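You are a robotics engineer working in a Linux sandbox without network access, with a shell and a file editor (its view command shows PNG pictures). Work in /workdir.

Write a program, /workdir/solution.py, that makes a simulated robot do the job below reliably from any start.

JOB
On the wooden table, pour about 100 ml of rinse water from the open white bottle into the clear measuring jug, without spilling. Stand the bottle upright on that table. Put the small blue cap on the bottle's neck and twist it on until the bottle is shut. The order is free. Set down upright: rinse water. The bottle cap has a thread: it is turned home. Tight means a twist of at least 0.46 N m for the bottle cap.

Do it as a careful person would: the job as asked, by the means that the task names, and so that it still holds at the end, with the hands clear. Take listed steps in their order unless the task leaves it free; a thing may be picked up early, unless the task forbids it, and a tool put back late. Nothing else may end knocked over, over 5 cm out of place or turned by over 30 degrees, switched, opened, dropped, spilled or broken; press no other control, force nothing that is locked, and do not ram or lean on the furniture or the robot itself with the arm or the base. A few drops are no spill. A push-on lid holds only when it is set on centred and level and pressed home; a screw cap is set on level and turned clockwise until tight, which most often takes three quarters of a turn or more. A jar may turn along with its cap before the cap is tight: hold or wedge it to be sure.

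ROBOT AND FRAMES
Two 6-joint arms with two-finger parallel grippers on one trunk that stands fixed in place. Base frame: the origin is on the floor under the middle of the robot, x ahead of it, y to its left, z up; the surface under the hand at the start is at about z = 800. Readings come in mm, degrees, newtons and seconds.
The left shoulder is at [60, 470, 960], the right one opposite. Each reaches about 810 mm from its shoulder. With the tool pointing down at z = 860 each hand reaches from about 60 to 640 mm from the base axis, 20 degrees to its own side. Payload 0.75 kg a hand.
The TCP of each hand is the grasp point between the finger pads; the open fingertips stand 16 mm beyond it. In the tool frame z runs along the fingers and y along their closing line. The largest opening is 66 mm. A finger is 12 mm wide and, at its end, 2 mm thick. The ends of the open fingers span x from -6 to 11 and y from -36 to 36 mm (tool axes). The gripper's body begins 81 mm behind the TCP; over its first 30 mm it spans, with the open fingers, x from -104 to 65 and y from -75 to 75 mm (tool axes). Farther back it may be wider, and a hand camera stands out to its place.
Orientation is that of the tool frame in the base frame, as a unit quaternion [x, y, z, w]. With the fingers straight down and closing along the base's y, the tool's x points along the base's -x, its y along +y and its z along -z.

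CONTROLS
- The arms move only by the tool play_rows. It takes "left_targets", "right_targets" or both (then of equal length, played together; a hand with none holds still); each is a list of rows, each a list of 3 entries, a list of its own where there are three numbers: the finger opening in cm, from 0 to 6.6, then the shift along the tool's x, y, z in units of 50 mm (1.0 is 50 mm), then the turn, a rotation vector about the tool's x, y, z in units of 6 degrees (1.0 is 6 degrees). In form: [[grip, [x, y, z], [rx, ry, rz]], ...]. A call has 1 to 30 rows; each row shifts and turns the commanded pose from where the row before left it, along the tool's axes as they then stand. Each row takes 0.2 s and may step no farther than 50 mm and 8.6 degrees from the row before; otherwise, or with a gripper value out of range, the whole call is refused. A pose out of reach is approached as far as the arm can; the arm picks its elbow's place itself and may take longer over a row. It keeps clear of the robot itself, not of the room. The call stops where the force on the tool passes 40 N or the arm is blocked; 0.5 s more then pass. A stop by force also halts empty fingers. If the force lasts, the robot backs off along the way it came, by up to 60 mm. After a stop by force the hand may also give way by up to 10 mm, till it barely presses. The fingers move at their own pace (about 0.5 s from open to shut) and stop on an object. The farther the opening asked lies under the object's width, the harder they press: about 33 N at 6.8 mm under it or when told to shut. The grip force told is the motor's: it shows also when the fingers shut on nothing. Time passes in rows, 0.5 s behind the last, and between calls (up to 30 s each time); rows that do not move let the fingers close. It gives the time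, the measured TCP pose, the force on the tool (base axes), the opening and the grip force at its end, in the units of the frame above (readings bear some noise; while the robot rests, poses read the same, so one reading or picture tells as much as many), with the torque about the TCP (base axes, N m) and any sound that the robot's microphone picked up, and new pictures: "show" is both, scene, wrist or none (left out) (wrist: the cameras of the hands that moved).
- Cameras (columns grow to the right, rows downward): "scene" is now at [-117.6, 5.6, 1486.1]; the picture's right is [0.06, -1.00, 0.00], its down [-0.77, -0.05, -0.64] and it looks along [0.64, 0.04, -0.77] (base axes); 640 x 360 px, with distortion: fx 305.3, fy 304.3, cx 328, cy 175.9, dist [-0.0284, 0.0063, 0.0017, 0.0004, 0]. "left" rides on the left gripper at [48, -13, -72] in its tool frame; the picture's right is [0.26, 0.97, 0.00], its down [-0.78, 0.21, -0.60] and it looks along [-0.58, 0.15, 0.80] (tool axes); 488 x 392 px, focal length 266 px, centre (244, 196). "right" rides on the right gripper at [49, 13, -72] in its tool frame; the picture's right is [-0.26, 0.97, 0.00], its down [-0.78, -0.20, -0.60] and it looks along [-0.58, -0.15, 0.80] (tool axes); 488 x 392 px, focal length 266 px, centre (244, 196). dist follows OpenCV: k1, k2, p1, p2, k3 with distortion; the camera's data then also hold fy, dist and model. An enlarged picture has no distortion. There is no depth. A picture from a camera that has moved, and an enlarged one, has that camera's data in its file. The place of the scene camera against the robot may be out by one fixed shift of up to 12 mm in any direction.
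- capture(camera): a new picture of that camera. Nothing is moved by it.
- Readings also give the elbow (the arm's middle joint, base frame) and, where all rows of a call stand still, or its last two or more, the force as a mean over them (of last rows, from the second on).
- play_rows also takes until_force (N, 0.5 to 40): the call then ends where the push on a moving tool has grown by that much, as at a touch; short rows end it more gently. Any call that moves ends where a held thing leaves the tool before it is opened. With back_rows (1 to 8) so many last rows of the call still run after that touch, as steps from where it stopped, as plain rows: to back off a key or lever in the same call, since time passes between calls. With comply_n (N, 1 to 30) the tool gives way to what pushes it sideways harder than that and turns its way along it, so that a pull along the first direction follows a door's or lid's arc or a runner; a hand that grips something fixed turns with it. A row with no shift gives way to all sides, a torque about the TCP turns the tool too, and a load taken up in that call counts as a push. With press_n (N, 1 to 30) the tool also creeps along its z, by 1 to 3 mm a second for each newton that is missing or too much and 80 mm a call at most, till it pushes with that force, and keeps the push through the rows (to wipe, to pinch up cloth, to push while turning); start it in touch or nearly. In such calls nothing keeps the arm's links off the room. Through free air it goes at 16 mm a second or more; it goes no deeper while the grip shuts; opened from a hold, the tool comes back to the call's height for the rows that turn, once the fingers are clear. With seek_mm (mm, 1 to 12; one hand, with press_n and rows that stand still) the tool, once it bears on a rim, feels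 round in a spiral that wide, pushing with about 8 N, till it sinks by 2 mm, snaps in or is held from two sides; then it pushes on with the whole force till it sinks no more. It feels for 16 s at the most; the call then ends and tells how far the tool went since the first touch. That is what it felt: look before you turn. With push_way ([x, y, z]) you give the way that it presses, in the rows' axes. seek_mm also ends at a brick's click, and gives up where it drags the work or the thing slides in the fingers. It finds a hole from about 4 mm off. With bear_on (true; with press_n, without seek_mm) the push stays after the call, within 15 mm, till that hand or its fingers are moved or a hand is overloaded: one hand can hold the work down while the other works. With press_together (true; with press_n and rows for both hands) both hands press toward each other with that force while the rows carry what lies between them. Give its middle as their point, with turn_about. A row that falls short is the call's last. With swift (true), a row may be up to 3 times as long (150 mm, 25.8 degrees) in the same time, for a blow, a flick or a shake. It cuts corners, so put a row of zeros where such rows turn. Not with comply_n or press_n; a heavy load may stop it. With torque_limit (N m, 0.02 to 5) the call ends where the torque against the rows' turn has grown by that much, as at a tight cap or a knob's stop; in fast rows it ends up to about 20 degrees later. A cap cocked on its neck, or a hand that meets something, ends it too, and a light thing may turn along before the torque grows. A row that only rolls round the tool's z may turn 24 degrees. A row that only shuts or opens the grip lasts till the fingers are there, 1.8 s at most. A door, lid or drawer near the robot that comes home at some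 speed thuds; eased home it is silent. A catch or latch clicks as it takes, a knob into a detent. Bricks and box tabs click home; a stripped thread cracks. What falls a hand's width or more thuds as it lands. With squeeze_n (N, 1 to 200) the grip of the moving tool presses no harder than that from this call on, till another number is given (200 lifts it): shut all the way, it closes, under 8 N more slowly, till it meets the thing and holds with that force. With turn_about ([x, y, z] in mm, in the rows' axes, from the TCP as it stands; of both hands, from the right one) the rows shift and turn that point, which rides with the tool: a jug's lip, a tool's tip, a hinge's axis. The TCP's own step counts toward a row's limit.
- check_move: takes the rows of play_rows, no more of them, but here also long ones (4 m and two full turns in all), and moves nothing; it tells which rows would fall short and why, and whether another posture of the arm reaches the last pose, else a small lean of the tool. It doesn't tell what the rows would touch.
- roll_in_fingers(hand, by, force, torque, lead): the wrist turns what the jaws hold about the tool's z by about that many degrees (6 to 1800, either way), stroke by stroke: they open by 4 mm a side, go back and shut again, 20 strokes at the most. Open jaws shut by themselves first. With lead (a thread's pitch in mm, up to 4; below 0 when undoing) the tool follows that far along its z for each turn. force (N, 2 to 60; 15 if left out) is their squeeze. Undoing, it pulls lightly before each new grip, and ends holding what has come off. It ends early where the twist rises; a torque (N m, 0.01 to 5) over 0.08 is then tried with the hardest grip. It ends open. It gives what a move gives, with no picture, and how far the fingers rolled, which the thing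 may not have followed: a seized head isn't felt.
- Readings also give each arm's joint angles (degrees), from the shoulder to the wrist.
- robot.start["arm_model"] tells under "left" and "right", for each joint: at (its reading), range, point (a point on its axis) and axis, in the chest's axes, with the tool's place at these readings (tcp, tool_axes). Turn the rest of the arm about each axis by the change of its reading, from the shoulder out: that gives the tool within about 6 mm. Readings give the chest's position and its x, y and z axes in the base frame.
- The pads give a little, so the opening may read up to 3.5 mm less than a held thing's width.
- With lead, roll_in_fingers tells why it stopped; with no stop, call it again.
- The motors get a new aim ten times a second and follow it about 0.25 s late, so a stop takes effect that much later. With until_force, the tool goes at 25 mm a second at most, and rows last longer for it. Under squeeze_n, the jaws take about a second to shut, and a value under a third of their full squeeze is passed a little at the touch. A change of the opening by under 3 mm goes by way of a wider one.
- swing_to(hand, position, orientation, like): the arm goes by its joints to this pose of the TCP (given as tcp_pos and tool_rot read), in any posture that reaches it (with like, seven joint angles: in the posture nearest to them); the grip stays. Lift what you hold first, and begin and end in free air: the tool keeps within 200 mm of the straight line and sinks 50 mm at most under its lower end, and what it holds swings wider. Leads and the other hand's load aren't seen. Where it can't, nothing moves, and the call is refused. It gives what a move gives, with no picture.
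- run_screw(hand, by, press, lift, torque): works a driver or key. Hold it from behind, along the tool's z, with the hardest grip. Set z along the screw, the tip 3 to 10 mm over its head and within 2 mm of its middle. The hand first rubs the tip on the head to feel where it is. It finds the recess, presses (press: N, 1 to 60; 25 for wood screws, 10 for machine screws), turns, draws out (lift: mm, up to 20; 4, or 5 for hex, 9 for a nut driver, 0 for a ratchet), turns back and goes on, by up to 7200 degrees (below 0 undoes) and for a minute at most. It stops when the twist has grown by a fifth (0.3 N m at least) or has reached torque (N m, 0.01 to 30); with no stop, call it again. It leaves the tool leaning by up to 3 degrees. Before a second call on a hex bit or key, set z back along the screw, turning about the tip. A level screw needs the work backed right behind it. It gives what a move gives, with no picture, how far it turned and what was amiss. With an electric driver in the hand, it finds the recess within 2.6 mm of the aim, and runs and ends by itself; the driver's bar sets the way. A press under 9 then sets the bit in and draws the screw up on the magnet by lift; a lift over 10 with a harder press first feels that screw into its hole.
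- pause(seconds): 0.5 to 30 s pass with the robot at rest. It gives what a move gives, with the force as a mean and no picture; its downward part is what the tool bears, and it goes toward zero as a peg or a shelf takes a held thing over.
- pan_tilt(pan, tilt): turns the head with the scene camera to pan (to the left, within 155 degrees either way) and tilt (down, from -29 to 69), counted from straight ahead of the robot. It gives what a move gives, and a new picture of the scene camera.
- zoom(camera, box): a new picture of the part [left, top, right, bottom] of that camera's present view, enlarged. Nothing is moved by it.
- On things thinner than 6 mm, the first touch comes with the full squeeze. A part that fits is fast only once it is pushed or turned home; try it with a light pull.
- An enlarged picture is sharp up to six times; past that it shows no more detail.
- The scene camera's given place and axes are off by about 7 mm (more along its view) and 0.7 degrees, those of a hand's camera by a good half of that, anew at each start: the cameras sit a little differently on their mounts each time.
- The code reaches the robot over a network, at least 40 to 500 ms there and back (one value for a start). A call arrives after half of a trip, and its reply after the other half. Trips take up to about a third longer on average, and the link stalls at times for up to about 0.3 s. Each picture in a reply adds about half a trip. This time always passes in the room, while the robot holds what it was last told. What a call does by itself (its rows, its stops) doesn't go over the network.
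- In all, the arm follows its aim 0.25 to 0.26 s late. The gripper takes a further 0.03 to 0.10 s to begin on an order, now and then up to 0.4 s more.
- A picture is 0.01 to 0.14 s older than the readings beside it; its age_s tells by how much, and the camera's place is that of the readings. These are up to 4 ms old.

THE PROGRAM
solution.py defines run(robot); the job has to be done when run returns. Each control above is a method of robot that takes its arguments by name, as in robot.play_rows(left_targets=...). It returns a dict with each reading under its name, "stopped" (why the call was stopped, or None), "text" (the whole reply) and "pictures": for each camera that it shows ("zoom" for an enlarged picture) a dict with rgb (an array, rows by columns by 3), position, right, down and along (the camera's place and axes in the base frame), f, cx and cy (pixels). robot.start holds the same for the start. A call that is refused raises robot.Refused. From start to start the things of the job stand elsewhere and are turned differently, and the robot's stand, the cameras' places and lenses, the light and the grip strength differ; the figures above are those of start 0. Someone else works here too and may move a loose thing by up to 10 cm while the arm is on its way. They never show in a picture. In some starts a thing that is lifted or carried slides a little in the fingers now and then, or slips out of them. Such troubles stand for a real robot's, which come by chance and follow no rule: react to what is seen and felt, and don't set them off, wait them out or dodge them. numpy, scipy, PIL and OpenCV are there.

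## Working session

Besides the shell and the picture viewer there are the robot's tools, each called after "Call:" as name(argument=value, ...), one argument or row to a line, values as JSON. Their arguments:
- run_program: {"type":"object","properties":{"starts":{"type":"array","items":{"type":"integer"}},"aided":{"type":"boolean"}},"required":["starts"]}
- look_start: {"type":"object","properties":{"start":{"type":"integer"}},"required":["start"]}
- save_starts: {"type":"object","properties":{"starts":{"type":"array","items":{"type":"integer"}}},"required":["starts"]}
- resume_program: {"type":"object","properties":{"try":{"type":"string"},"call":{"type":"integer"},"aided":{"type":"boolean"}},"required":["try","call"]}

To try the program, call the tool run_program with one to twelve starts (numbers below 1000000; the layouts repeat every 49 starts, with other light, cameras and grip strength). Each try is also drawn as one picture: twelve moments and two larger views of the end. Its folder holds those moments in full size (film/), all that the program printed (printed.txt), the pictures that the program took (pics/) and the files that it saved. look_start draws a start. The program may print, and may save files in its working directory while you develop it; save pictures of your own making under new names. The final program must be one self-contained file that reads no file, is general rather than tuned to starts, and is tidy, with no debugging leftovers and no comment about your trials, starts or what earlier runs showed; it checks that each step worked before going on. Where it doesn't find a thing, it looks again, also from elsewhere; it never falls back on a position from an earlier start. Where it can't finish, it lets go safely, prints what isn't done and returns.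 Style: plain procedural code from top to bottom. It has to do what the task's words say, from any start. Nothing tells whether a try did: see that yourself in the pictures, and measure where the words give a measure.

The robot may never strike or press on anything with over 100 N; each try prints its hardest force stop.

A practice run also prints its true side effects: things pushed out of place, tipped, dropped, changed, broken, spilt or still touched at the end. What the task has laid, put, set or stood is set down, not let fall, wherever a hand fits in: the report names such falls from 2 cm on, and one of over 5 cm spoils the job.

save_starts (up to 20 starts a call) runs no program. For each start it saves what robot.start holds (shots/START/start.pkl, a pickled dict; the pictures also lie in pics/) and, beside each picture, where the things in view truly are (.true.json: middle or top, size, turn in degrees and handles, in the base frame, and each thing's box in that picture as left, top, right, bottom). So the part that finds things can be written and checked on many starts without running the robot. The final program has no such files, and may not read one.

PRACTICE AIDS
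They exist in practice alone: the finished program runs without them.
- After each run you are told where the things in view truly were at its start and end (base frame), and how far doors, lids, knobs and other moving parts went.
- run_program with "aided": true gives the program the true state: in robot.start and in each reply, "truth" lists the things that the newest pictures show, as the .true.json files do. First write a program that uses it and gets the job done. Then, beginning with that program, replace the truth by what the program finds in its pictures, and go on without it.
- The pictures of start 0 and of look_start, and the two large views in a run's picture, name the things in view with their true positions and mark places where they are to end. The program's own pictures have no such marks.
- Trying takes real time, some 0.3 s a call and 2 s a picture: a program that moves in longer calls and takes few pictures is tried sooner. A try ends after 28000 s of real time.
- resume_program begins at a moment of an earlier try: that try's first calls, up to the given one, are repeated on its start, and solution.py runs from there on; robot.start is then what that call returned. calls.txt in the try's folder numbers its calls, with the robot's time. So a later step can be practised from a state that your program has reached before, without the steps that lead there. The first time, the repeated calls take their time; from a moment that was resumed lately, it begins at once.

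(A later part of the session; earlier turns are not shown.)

View /workdir/dev/m.png

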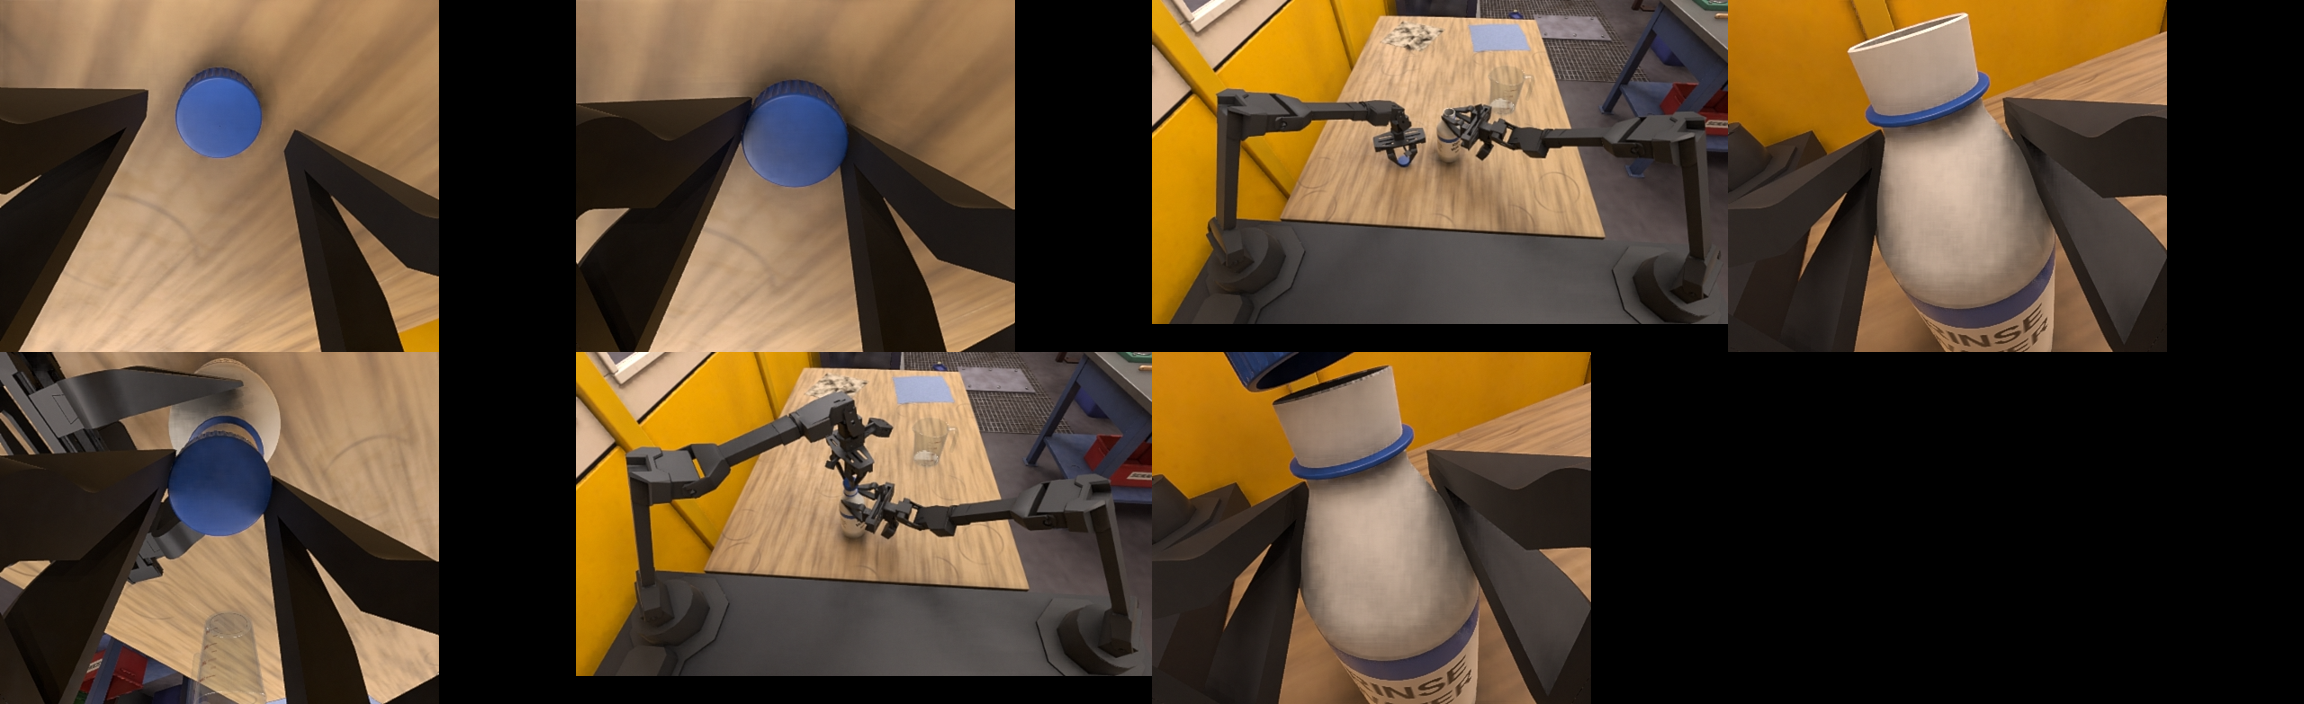

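```bash
cd /workdir && ls -la . dev runs && cat dev/lib0.py
```

```text
.:
total 44
drwxr-xr-x  7 agent agent  4096 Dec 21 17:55 .
drwxr-xr-x 22 root  root   4096 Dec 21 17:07 ..
drwxr-xr-x  2 agent agent  4096 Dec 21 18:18 dev
drwxr-xr-x  2 agent agent  4096 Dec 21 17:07 pics
drwxr-xr-x 14 agent agent  4096 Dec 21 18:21 runs
drwxr-xr-x 62 agent agent  4096 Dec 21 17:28 shots
-rw-r--r--  1 agent agent 11923 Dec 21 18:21 solution.py
drwxr-xr-x  3 agent agent  4096 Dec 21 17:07 start0

dev:
total 8640
drwxr-xr-x 2 agent agent    4096 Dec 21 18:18 .
drwxr-xr-x 7 agent agent    4096 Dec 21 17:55 ..
-rw-r--r-- 1 agent agent    1621 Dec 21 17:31 chk.py
-rw-r--r-- 1 agent agent    1216 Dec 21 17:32 e1.py
-rw-r--r-- 1 agent agent    1005 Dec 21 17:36 e2.py
-rw-r--r-- 1 agent agent    1895 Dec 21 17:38 e3.py
-rw-r--r-- 1 agent agent     921 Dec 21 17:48 e4.py
-rw-r--r-- 1 agent agent     851 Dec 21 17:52 e5.py
-rw-r--r-- 1 agent agent    1155 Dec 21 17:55 e6.py
-rw-r--r-- 1 agent agent    1376 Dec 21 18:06 e7.py
-rw-r--r-- 1 agent agent    1630 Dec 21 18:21 e8.py
-rw-r--r-- 1 agent agent    2320 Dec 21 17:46 fit.py
-rw-r--r-- 1 agent agent     728 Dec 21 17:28 lay.py
-rw-r--r-- 1 agent agent    4874 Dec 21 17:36 lib0.py
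-rw-r--r-- 1 agent agent    5419 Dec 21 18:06 lib1.py
-rw-r--r-- 1 agent agent 1435586 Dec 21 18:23 m.png
-rw-r--r-- 1 agent agent 3606691 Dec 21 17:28 m0.png
-rw-r--r-- 1 agent agent 3701977 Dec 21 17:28 m1.png
-rw-r--r-- 1 agent agent     539 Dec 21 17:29 mont.py
-rw-r--r-- 1 agent agent    1239 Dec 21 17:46 ortho.py
-rw-r--r-- 1 agent agent     891 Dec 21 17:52 prof.py
-rw-r--r-- 1 agent agent    5237 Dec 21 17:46 reg.py
-rw-r--r-- 1 agent agent     483 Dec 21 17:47 t1.py
-rw-r--r-- 1 agent agent     877 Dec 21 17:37 vis.py

runs:
total 56
drwxr-xr-x 14 agent agent 4096 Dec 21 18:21 .
drwxr-xr-x  7 agent agent 4096 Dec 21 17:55 ..
drwxr-xr-x  4 agent agent 4096 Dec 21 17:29 004_start0
drwxr-xr-x  4 agent agent 4096 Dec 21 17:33 005_start0
drwxr-xr-x  4 agent agent 4096 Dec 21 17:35 006_start0
drwxr-xr-x  4 agent agent 4096 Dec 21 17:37 007_start0
drwxr-xr-x  4 agent agent 4096 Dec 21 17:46 008_start0
drwxr-xr-x  4 agent agent 4096 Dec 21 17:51 009_start0
drwxr-xr-x  4 agent agent 4096 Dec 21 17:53 010_start0
drwxr-xr-x  4 agent agent 4096 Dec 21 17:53 010_start1
drwxr-xr-x  4 agent agent 4096 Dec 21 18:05 011_start0
drwxr-xr-x  4 agent agent 4096 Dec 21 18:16 012_start0
drwxr-xr-x  4 agent agent 4096 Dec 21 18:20 013_start0
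drwxr-xr-x  4 agent agent 4096 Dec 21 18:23 014_start0
import numpy as np, cv2, pickle
from scipy.spatial.transform import Rotation as Rot
SIDE={'left':-1.0,'right':1.0}
SHOULDER={'left':np.array([60.,470,960]),'right':np.array([60.,-470,960])}
LIM=np.array([[-175,175],[-104,70],[2,178],[-175,175],[-105,126],[-175,175]],float)
def rot(axis,deg):
    a=np.array(axis,float); return Rot.from_rotvec(a/np.linalg.norm(a)*np.radians(deg)).as_matrix()
X,Y,Z=np.eye(3)
def fk(hand,q):
    s=SIDE[hand]
    R=rot(Z,s*q[0])@rot(Y,q[1]); e=SHOULDER[hand]+R@[60,0,300]
    R=R@rot(Y,q[2]); w=e+R@[0,0,300]
    R=R@rot(Z,s*q[3])@rot(Y,q[4])@rot(Z,s*q[5])
    return w+R@[0,0,199.7],R,e,w
def ik(hand,p,R):
    s=SIDE[hand]; w=p-R[:,2]*199.7-SHOULDER[hand]
    d=np.linalg.norm(w); a=np.hypot(60,300); b=300
    if d>a+b-1: return []
    yaw=np.arctan2(w[1],w[0]); el=np.arcsin(w[2]/d)
    up=el+np.arccos((a*a+d*d-b*b)/(2*a*d)); fo=el-np.arccos((b*b+d*d-a*a)/(2*b*d))
    q2=90-np.degrees(up)-np.degrees(np.arctan2(60,300)); q4=90-np.degrees(fo)-q2
    M=(rot(Z,np.degrees(yaw))@rot(Y,q2+q4)).T@R
    out=[]
    for sg in (1,-1):
        q6=sg*np.degrees(np.arccos(np.clip(M[2,2],-1,1)))
        q5=np.degrees(np.arctan2(sg*M[1,2],sg*M[0,2])); q7=np.degrees(np.arctan2(sg*M[2,1],-sg*M[2,0]))
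        q=np.array([s*np.degrees(yaw),q2,q4,s*q5,q6,s*q7])
        if np.all(q>=LIM[:,0]) and np.all(q<=LIM[:,1]): out.append(q)
    return out
def q7(q): return [float(x) for x in (q[0],q[1],0,q[2],q[3],q[4],q[5])]
def joints(r,h): q=r[h+'_joint angles']; return np.array(q[:2]+q[3:],float)
def pose(r,h): return np.array(r[h+'_tcp_pos'],float),Rot.from_quat(r[h+'_tool_rot']).as_matrix()
def side_R(yaw,pitch=0,roll=0):
    # tool z along heading yaw, pitched down; tool x up at roll 0
    return rot(Z,yaw)@rot(Y,90+pitch)@rot(Z,180+roll)
def down_R(yaw): return rot(Z,yaw)@rot(Y,180)
def rows_to(p0,R0,p1,R1,grip,mm=30,deg=6):
    rv=Rot.from_matrix(R0.T@R1).as_rotvec(); n=int(max(1,np.ceil(np.linalg.norm(p1-p0)/mm),np.ceil(np.degrees(np.linalg.norm(rv))/deg)))
    rows=[];R=R0; dR=Rot.from_rotvec(rv/n).as_matrix()
    for i in range(n):
        rows.append([grip,(R.T@(p1-p0)/n/50).tolist(),(np.degrees(rv)/n/6).tolist()]); R=R@dR
    return rows
def show(r,h,tag=''):
    p,R=pose(r,h); print(tag,h,'t',r['clock'],'p',p,'z',R[:,2].round(3),'x',R[:,0].round(3),'q',joints(r,h),'F',r[h+'_contact_force'],'T',r[h+'_ft_torque'],'op',r[h+'_opening'],r[h+'_grasp_force'],r['stopped'])
def swing(robot,h,p,R,like=None):
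    sol=ik(h,np.array(p,float),R); print('ik',[s.round(0) for s in sol])
    if like is not None: sol.sort(key=lambda q:np.abs(q-like).sum())
    else: sol.sort(key=lambda q:abs(q[3]))
    return robot.swing_to(hand=h,position=[float(x) for x in p],orientation=Rot.from_matrix(R).as_quat().tolist(),like=q7(sol[0]))
def cam_in_tool(r,h):
    p,R=pose(r,h); c=r['pictures'][h]
    return R.T@(c['position']-p), R.T@np.array([c['right'],c['down'],c['along']]).T
def proj(p,P):
    d=np.array(P,float)-p['position']; x,y,z=d@p['right'],d@p['down'],d@p['along']
    x=x/z;y=y/z
    if 'dist' in p:
        k1,k2,p1,p2,k3=p['dist']; r2=x*x+y*y; g=1+k1*r2+k2*r2*r2
        x,y=x*g+2*p1*x*y+p2*(r2+2*x*x),y*g+p1*(r2+2*y*y)+2*p2*x*y
    return np.stack([p['f']*x+p['cx'],p.get('fy',p['f'])*y+p['cy']],-1)
def cam_now(r,h,CT):
    p,R=pose(r,h); M=R@CT[1]
    return dict(position=p+R@CT[0],right=M[:,0],down=M[:,1],along=M[:,2],f=265.8,cx=244.,cy=196.)
def zoom_at(robot,name,cam,P,half):
    u=proj(cam,P); d=np.linalg.norm(np.array(P)-cam['position']); w=cam['f']*half/d
    W,H=(640,360) if name=='scene' else (488,392)
    b=[max(0,u[0]-w*W/H),max(0,u[1]-w),min(W,u[0]+w*W/H),min(H,u[1]+w)]
    return robot.zoom(camera=name,box=[int(x) for x in b])
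def play(robot,h,rows,**kw):
    for i in range(0,len(rows),30):
        k=dict(kw)
        if i+30<len(rows): k.pop('show',None)
        r=robot.play_rows(**{h+'_targets':rows[i:i+30]},**k)
        if r['stopped']: print('STOP',r['stopped']); break
    return r
def glide_rows(h,q0,q1,grip,mm=40,deg=8):
    ts=np.linspace(0,1,400); P=[fk(h,q0+(q1-q0)*t)[:2] for t in ts]
    rows=[];p0,R0=P[0]
    for i in range(1,len(P)):
        p,R=P[i]; rv=np.degrees(Rot.from_matrix(R0.T@R).as_rotvec())
        if i==len(P)-1 or np.linalg.norm(p-p0)>mm-4 or np.linalg.norm(rv)>deg-1:
            rows.append([grip,(R0.T@(p-p0)/50).tolist(),(rv/6).tolist()]); p0,R0=p,R
    return rows
def swing(robot,h,p,R,r,grip=6.6):
    sol=ik(h,np.array(p,float),R); sol.sort(key=lambda q:abs(q[3])); print('ik',sol[0].round())
    q0=joints(r,h); q1=sol[0]
    print('min z',min(fk(h,q0+(q1-q0)*t)[0][2] for t in np.linspace(0,1,30)))
    r=play(robot,h,glide_rows(h,q0,q1,grip)); show(r,h,'glide'); return r
def still(g,n=2): return [[g,[0,0,0],[0,0,0]]]*n
def go(robot,h,r,p,R,grip,mm=30,deg=6,**kw):
    return play(robot,h,rows_to(*pose(r,h),np.array(p,float),R,grip,mm,deg)+still(grip),**kw)
```

```bash
cd /workdir && cat dev/lib1.py dev/e8.py
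```

```text
DQ={'left':np.array([-0.44,0.36,-0.67,0.24,1.35,-1.22+.2]),'right':np.array([2.74,0.53,-0.43,-7.09,-1.82,1.45+2.72])}
MT={'left':[0.29,-0.06,0.01,-8.67,1.82,2.75],'right':[0.25,0.02,0,-5.99,0.05,-0.92]}
ST={}
def init(robot):
    r=robot.start; ST['r']=r; ST['grip']={h:6.6 for h in SIDE}
    CT={'left':(np.array([49.209,-13.362,-72.587]),np.array([[0.25706771,-0.77602632,-0.57591037],[0.96642222,0.20522438,0.15482362],[-0.00206353,-0.59645211,0.80269804]])),
        'right':(np.array([48.657,13.711,-73.025]),np.array([[-.255267,-.777055,-.575336],[.966824,-.205599,-.1513],[-.00077,-.594817,.803853]]))}
    ST['CT']={}
    for h,z in (('left',.2),('right',2.72)):
        m=np.array(MT[h]); ST['CT'][h]=(rot(Z,-z*SIDE[h])@(CT[h][0]+m[3:]),Rot.from_rotvec(np.radians(m[:3])).as_matrix()@CT[h][1])
def Q(h): return joints(ST['r'],h)+DQ[h]
def tpose(h): return fk(h,Q(h))[:2]
def tcam(h):
    p,R=tpose(h); M=R@ST['CT'][h][1]
    return dict(position=p+R@ST['CT'][h][0],right=M[:,0],down=M[:,1],along=M[:,2],f=265.8,cx=244.,cy=196.)
def near(h,p,R,q):
    s=ik(h,np.array(p,float),R); assert s,('no ik',p); return min(s,key=lambda a:np.abs(a-q).sum())
def jrows(h,qs,grip):
    rows=[];p0,R0=fk(h,qs[0]-DQ[h])[:2]
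    for q in qs[1:]:
        p,R=fk(h,q-DQ[h])[:2]
        rows.append([grip,(R0.T@(p-p0)/50).tolist(),(np.degrees(Rot.from_matrix(R0.T@R).as_rotvec())/6).tolist()]); p0,R0=p,R
    return rows
def doplay(robot,h,rows,**kw):
    ST['r']=play(robot,h,rows,**kw); return ST['r']
def tline(robot,h,p,R=None,mm=25,deg=5,hold=2,about=None,**kw):
    p0,R0=tpose(h); R=R0 if R is None else R; p=np.array(p,float)
    a=np.zeros(3) if about is None else np.array(about)
    rv=Rot.from_matrix(R0.T@R).as_rotvec(); n=int(max(1,np.ceil(np.linalg.norm(p-p0)/mm),np.ceil(np.degrees(np.linalg.norm(rv))/deg)))
    qs=[Q(h)]
    for i in range(1,n+1):
        Ri=R0@Rot.from_rotvec(rv*i/n).as_matrix(); qs.append(near(h,p0+R0@a+(p+R@a-p0-R0@a)*i/n-Ri@a,Ri,qs[-1]))
    g=ST['grip'][h]
    return doplay(robot,h,jrows(h,qs,g)+still(g,hold),**kw)
def tglide(robot,h,p,R,flip=False,**kw):
    s=sorted(ik(h,np.array(p,float),R),key=lambda q:abs(q[3])); q=s[-1] if flip else s[0]; g=ST['grip'][h]
    return doplay(robot,h,glide_rows(h,Q(h)-DQ[h],q-DQ[h],g)+still(g),**kw)
def err(h,p,R):
    p0,R0=tpose(h); return p-p0,np.degrees(Rot.from_matrix(R@R0.T).as_rotvec())
def settle(robot,h,p,R,tol=1.0,n=5,v=True):
    for i in range(n):
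        e,a=err(h,p,R)
        if v: print('  settle',h,e.round(1),a.round(1))
        if np.linalg.norm(e)<tol and np.linalg.norm(a)<tol*.7: break
        tline(robot,h,p,R,hold=1)
def grip(robot,h,g,**kw):
    ST['grip'][h]=g; return doplay(robot,h,still(g,4),**kw)
def tshow(h,tag=''):
    r=ST['r'];p,R=tpose(h); print(tag,h,'t',r['clock'],'p',p.round(1),'z',R[:,2].round(3),'x',R[:,0].round(3),'q',Q(h).round(1),'F',r[h+'_contact_force'],'T',r[h+'_ft_torque'],'op',r[h+'_opening'],r[h+'_grasp_force'],r['stopped'], [k for k in r if 'sound' in k or 'heard' in k])
def place(h,R,P,dist): return P-R@ST['CT'][h][1][:,2]*dist-R@ST['CT'][h][0]
LOG=[]
def tzoom(robot,h,P,half,tag=''):
    c=tcam(h) if h!='scene' else robot.start['pictures']['scene'] if 'scene' not in ST else ST['scene']
    r=zoom_at(robot,h,c,P,half); p=dict(r['pictures']['zoom'])
    if h!='scene': p.update({k:c[k] for k in ('position','right','down','along')})
    LOG.append((tag,p,{k:v for k,v in ST['r'].items() if k!='pictures'},r.get('truth'))); return p
def thing(name,r=None): return [t for t in (r or ST['r'])['truth'] if name in t['name']][0]
def dump(): pickle.dump(LOG,open('log.pkl','wb'))
DB=np.array([.15,1.0,.35,.2,.25,.2]); LAG={h:np.zeros(6) for h in SIDE}
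def follow(robot,h,qs,hold=2,comp=True,**kw):
    s=LAG[h].copy(); cmd=[qs[0]]
    for a,b in zip(qs,qs[1:]):
        if comp: s=np.clip(s+8*(b-a),-DB,DB)
        cmd.append(b+s-LAG[h])
    g=ST['grip'][h]; rows=jrows(h,cmd,g); out=[]
    r=doplay(robot,h,rows+still(g,hold),**kw)
    LAG[h]=np.clip(s+qs[-1]-Q(h),-DB,DB)
    return r
def tline(robot,h,p,R=None,mm=25,deg=5,about=None,**kw):
    p0,R0=tpose(h); R=R0 if R is None else R; p=np.array(p,float)
    a=np.zeros(3) if about is None else np.array(about)
    rv=Rot.from_matrix(R0.T@R).as_rotvec(); n=int(max(1,np.ceil(np.linalg.norm(p-p0)/mm),np.ceil(np.degrees(np.linalg.norm(rv))/deg)))
    qs=[Q(h)]
    for i in range(1,n+1):
        Ri=R0@Rot.from_rotvec(rv*i/n).as_matrix(); qs.append(near(h,p0+R0@a+(p+R@a-p0-R0@a)*i/n-Ri@a,Ri,qs[-1]))
    return follow(robot,h,qs,**kw)
def tglide(robot,h,p,R,flip=False,**kw):
    s=sorted(ik(h,np.array(p,float),R),key=lambda q:abs(q[3])); q=s[-1] if flip else s[0]; q0=Q(h)
    qs=[q0]; p0,R0=fk(h,q0)[:2]
    for t in np.linspace(0,1,400)[1:]:
        p1,R1=fk(h,q0+(q-q0)*t)[:2]
        if t==1 or np.linalg.norm(p1-p0)>25 or np.degrees(Rot.from_matrix(R0.T@R1).magnitude())>5: qs.append(q0+(q-q0)*t); p0,R0=p1,R1
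    return follow(robot,h,qs,**kw)
def inhand(h,tag='',name='bottle'):
    r=ST['r']; p,R=tpose(h)
    t=[t for t in r['truth'] if t['name']==('rinse water bottle' if name=='bottle' else 'bottle cap')]
    if not t: print(tag,'no truth'); return
    t=t[0]; print(tag,'t',r['clock'],'tcp',p.round(1),'obj in tool',(R.T@(np.array(t['centre'])-p)).round(1),'tilt',t['tilt'],'yaw',t['yaw'],'tooltilt',np.degrees(np.arccos(abs(R[2,0]))).round(1),'op',r[h+'_opening'],r[h+'_grasp_force'],r['stopped'],r.get('sound',''))
import time
def run(robot):
    init(robot); h='right'; ST['grip'][h]=0; t0=time.time()
    ST['scene']=robot.capture(camera='scene')['pictures']['scene']
    tline(robot,'left',tpose('left')[0]+[-70,130,90])
    C=np.array([420.,180,800]); Rc=down_R(20)
    tglide(robot,'left',[330,330,1130],Rc)
    h='left'; grip(robot,h,5.6)
    tline(robot,h,C+[-20,60,130],Rc);  tline(robot,h,C+[0,0,55],Rc,mm=12); settle(robot,h,C+[0,0,45],Rc)
    robot.capture(camera='left')
    tline(robot,h,C+[0,0,23],Rc,mm=5); settle(robot,h,C+[0,0,20],Rc)
    grip(robot,h,0,show='both'); inhand(h,'cap','cap')
    tline(robot,h,C+[-10,30,100],Rc,mm=12); tline(robot,h,[330,300,1060],down_R(-40),mm=20); inhand(h,'cap','cap')
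    h='right'
    S=np.array([370.,80,800]); R=side_R(72)
    p=tpose(h)[0]; tline(robot,h,p+[0,0,25],mm=8); inhand(h,'lift')
    tline(robot,h,S+[0,0,195],R,mm=10); settle(robot,h,S+[0,0,190],R,v=False); inhand(h,'carry')
    tline(robot,h,S+[0,0,171],R,mm=3); inhand(h,'down')
    grip(robot,h,6.6); inhand(h,'open'); print('wall',time.time()-t0)
    B=np.array(thing('water')['centre']); B[2]=800
    p=B+[0,0,150]-R[:,2]*0; tline(robot,h,p+[0,0,5],R,mm=4); settle(robot,h,p,R); inhand(h,'low')
    grip(robot,h,0,show='wrist'); inhand(h,'hold')
    ST['r']=robot.pause(seconds=2); inhand(h,'hold')
    h='left'
    B=np.array(thing('water')['centre']); B[2]=800; Rc=down_R(-51)
    tline(robot,h,B+[0,0,235],Rc,mm=15);  settle(robot,h,B+[0,0,215],Rc); 
    ST['r']=doplay(robot,h,still(0,1),show='both'); inhand(h,'cap','cap'); robot.capture(camera='right'); inhand('right')
    print('wall',time.time()-t0)
    dump()
```

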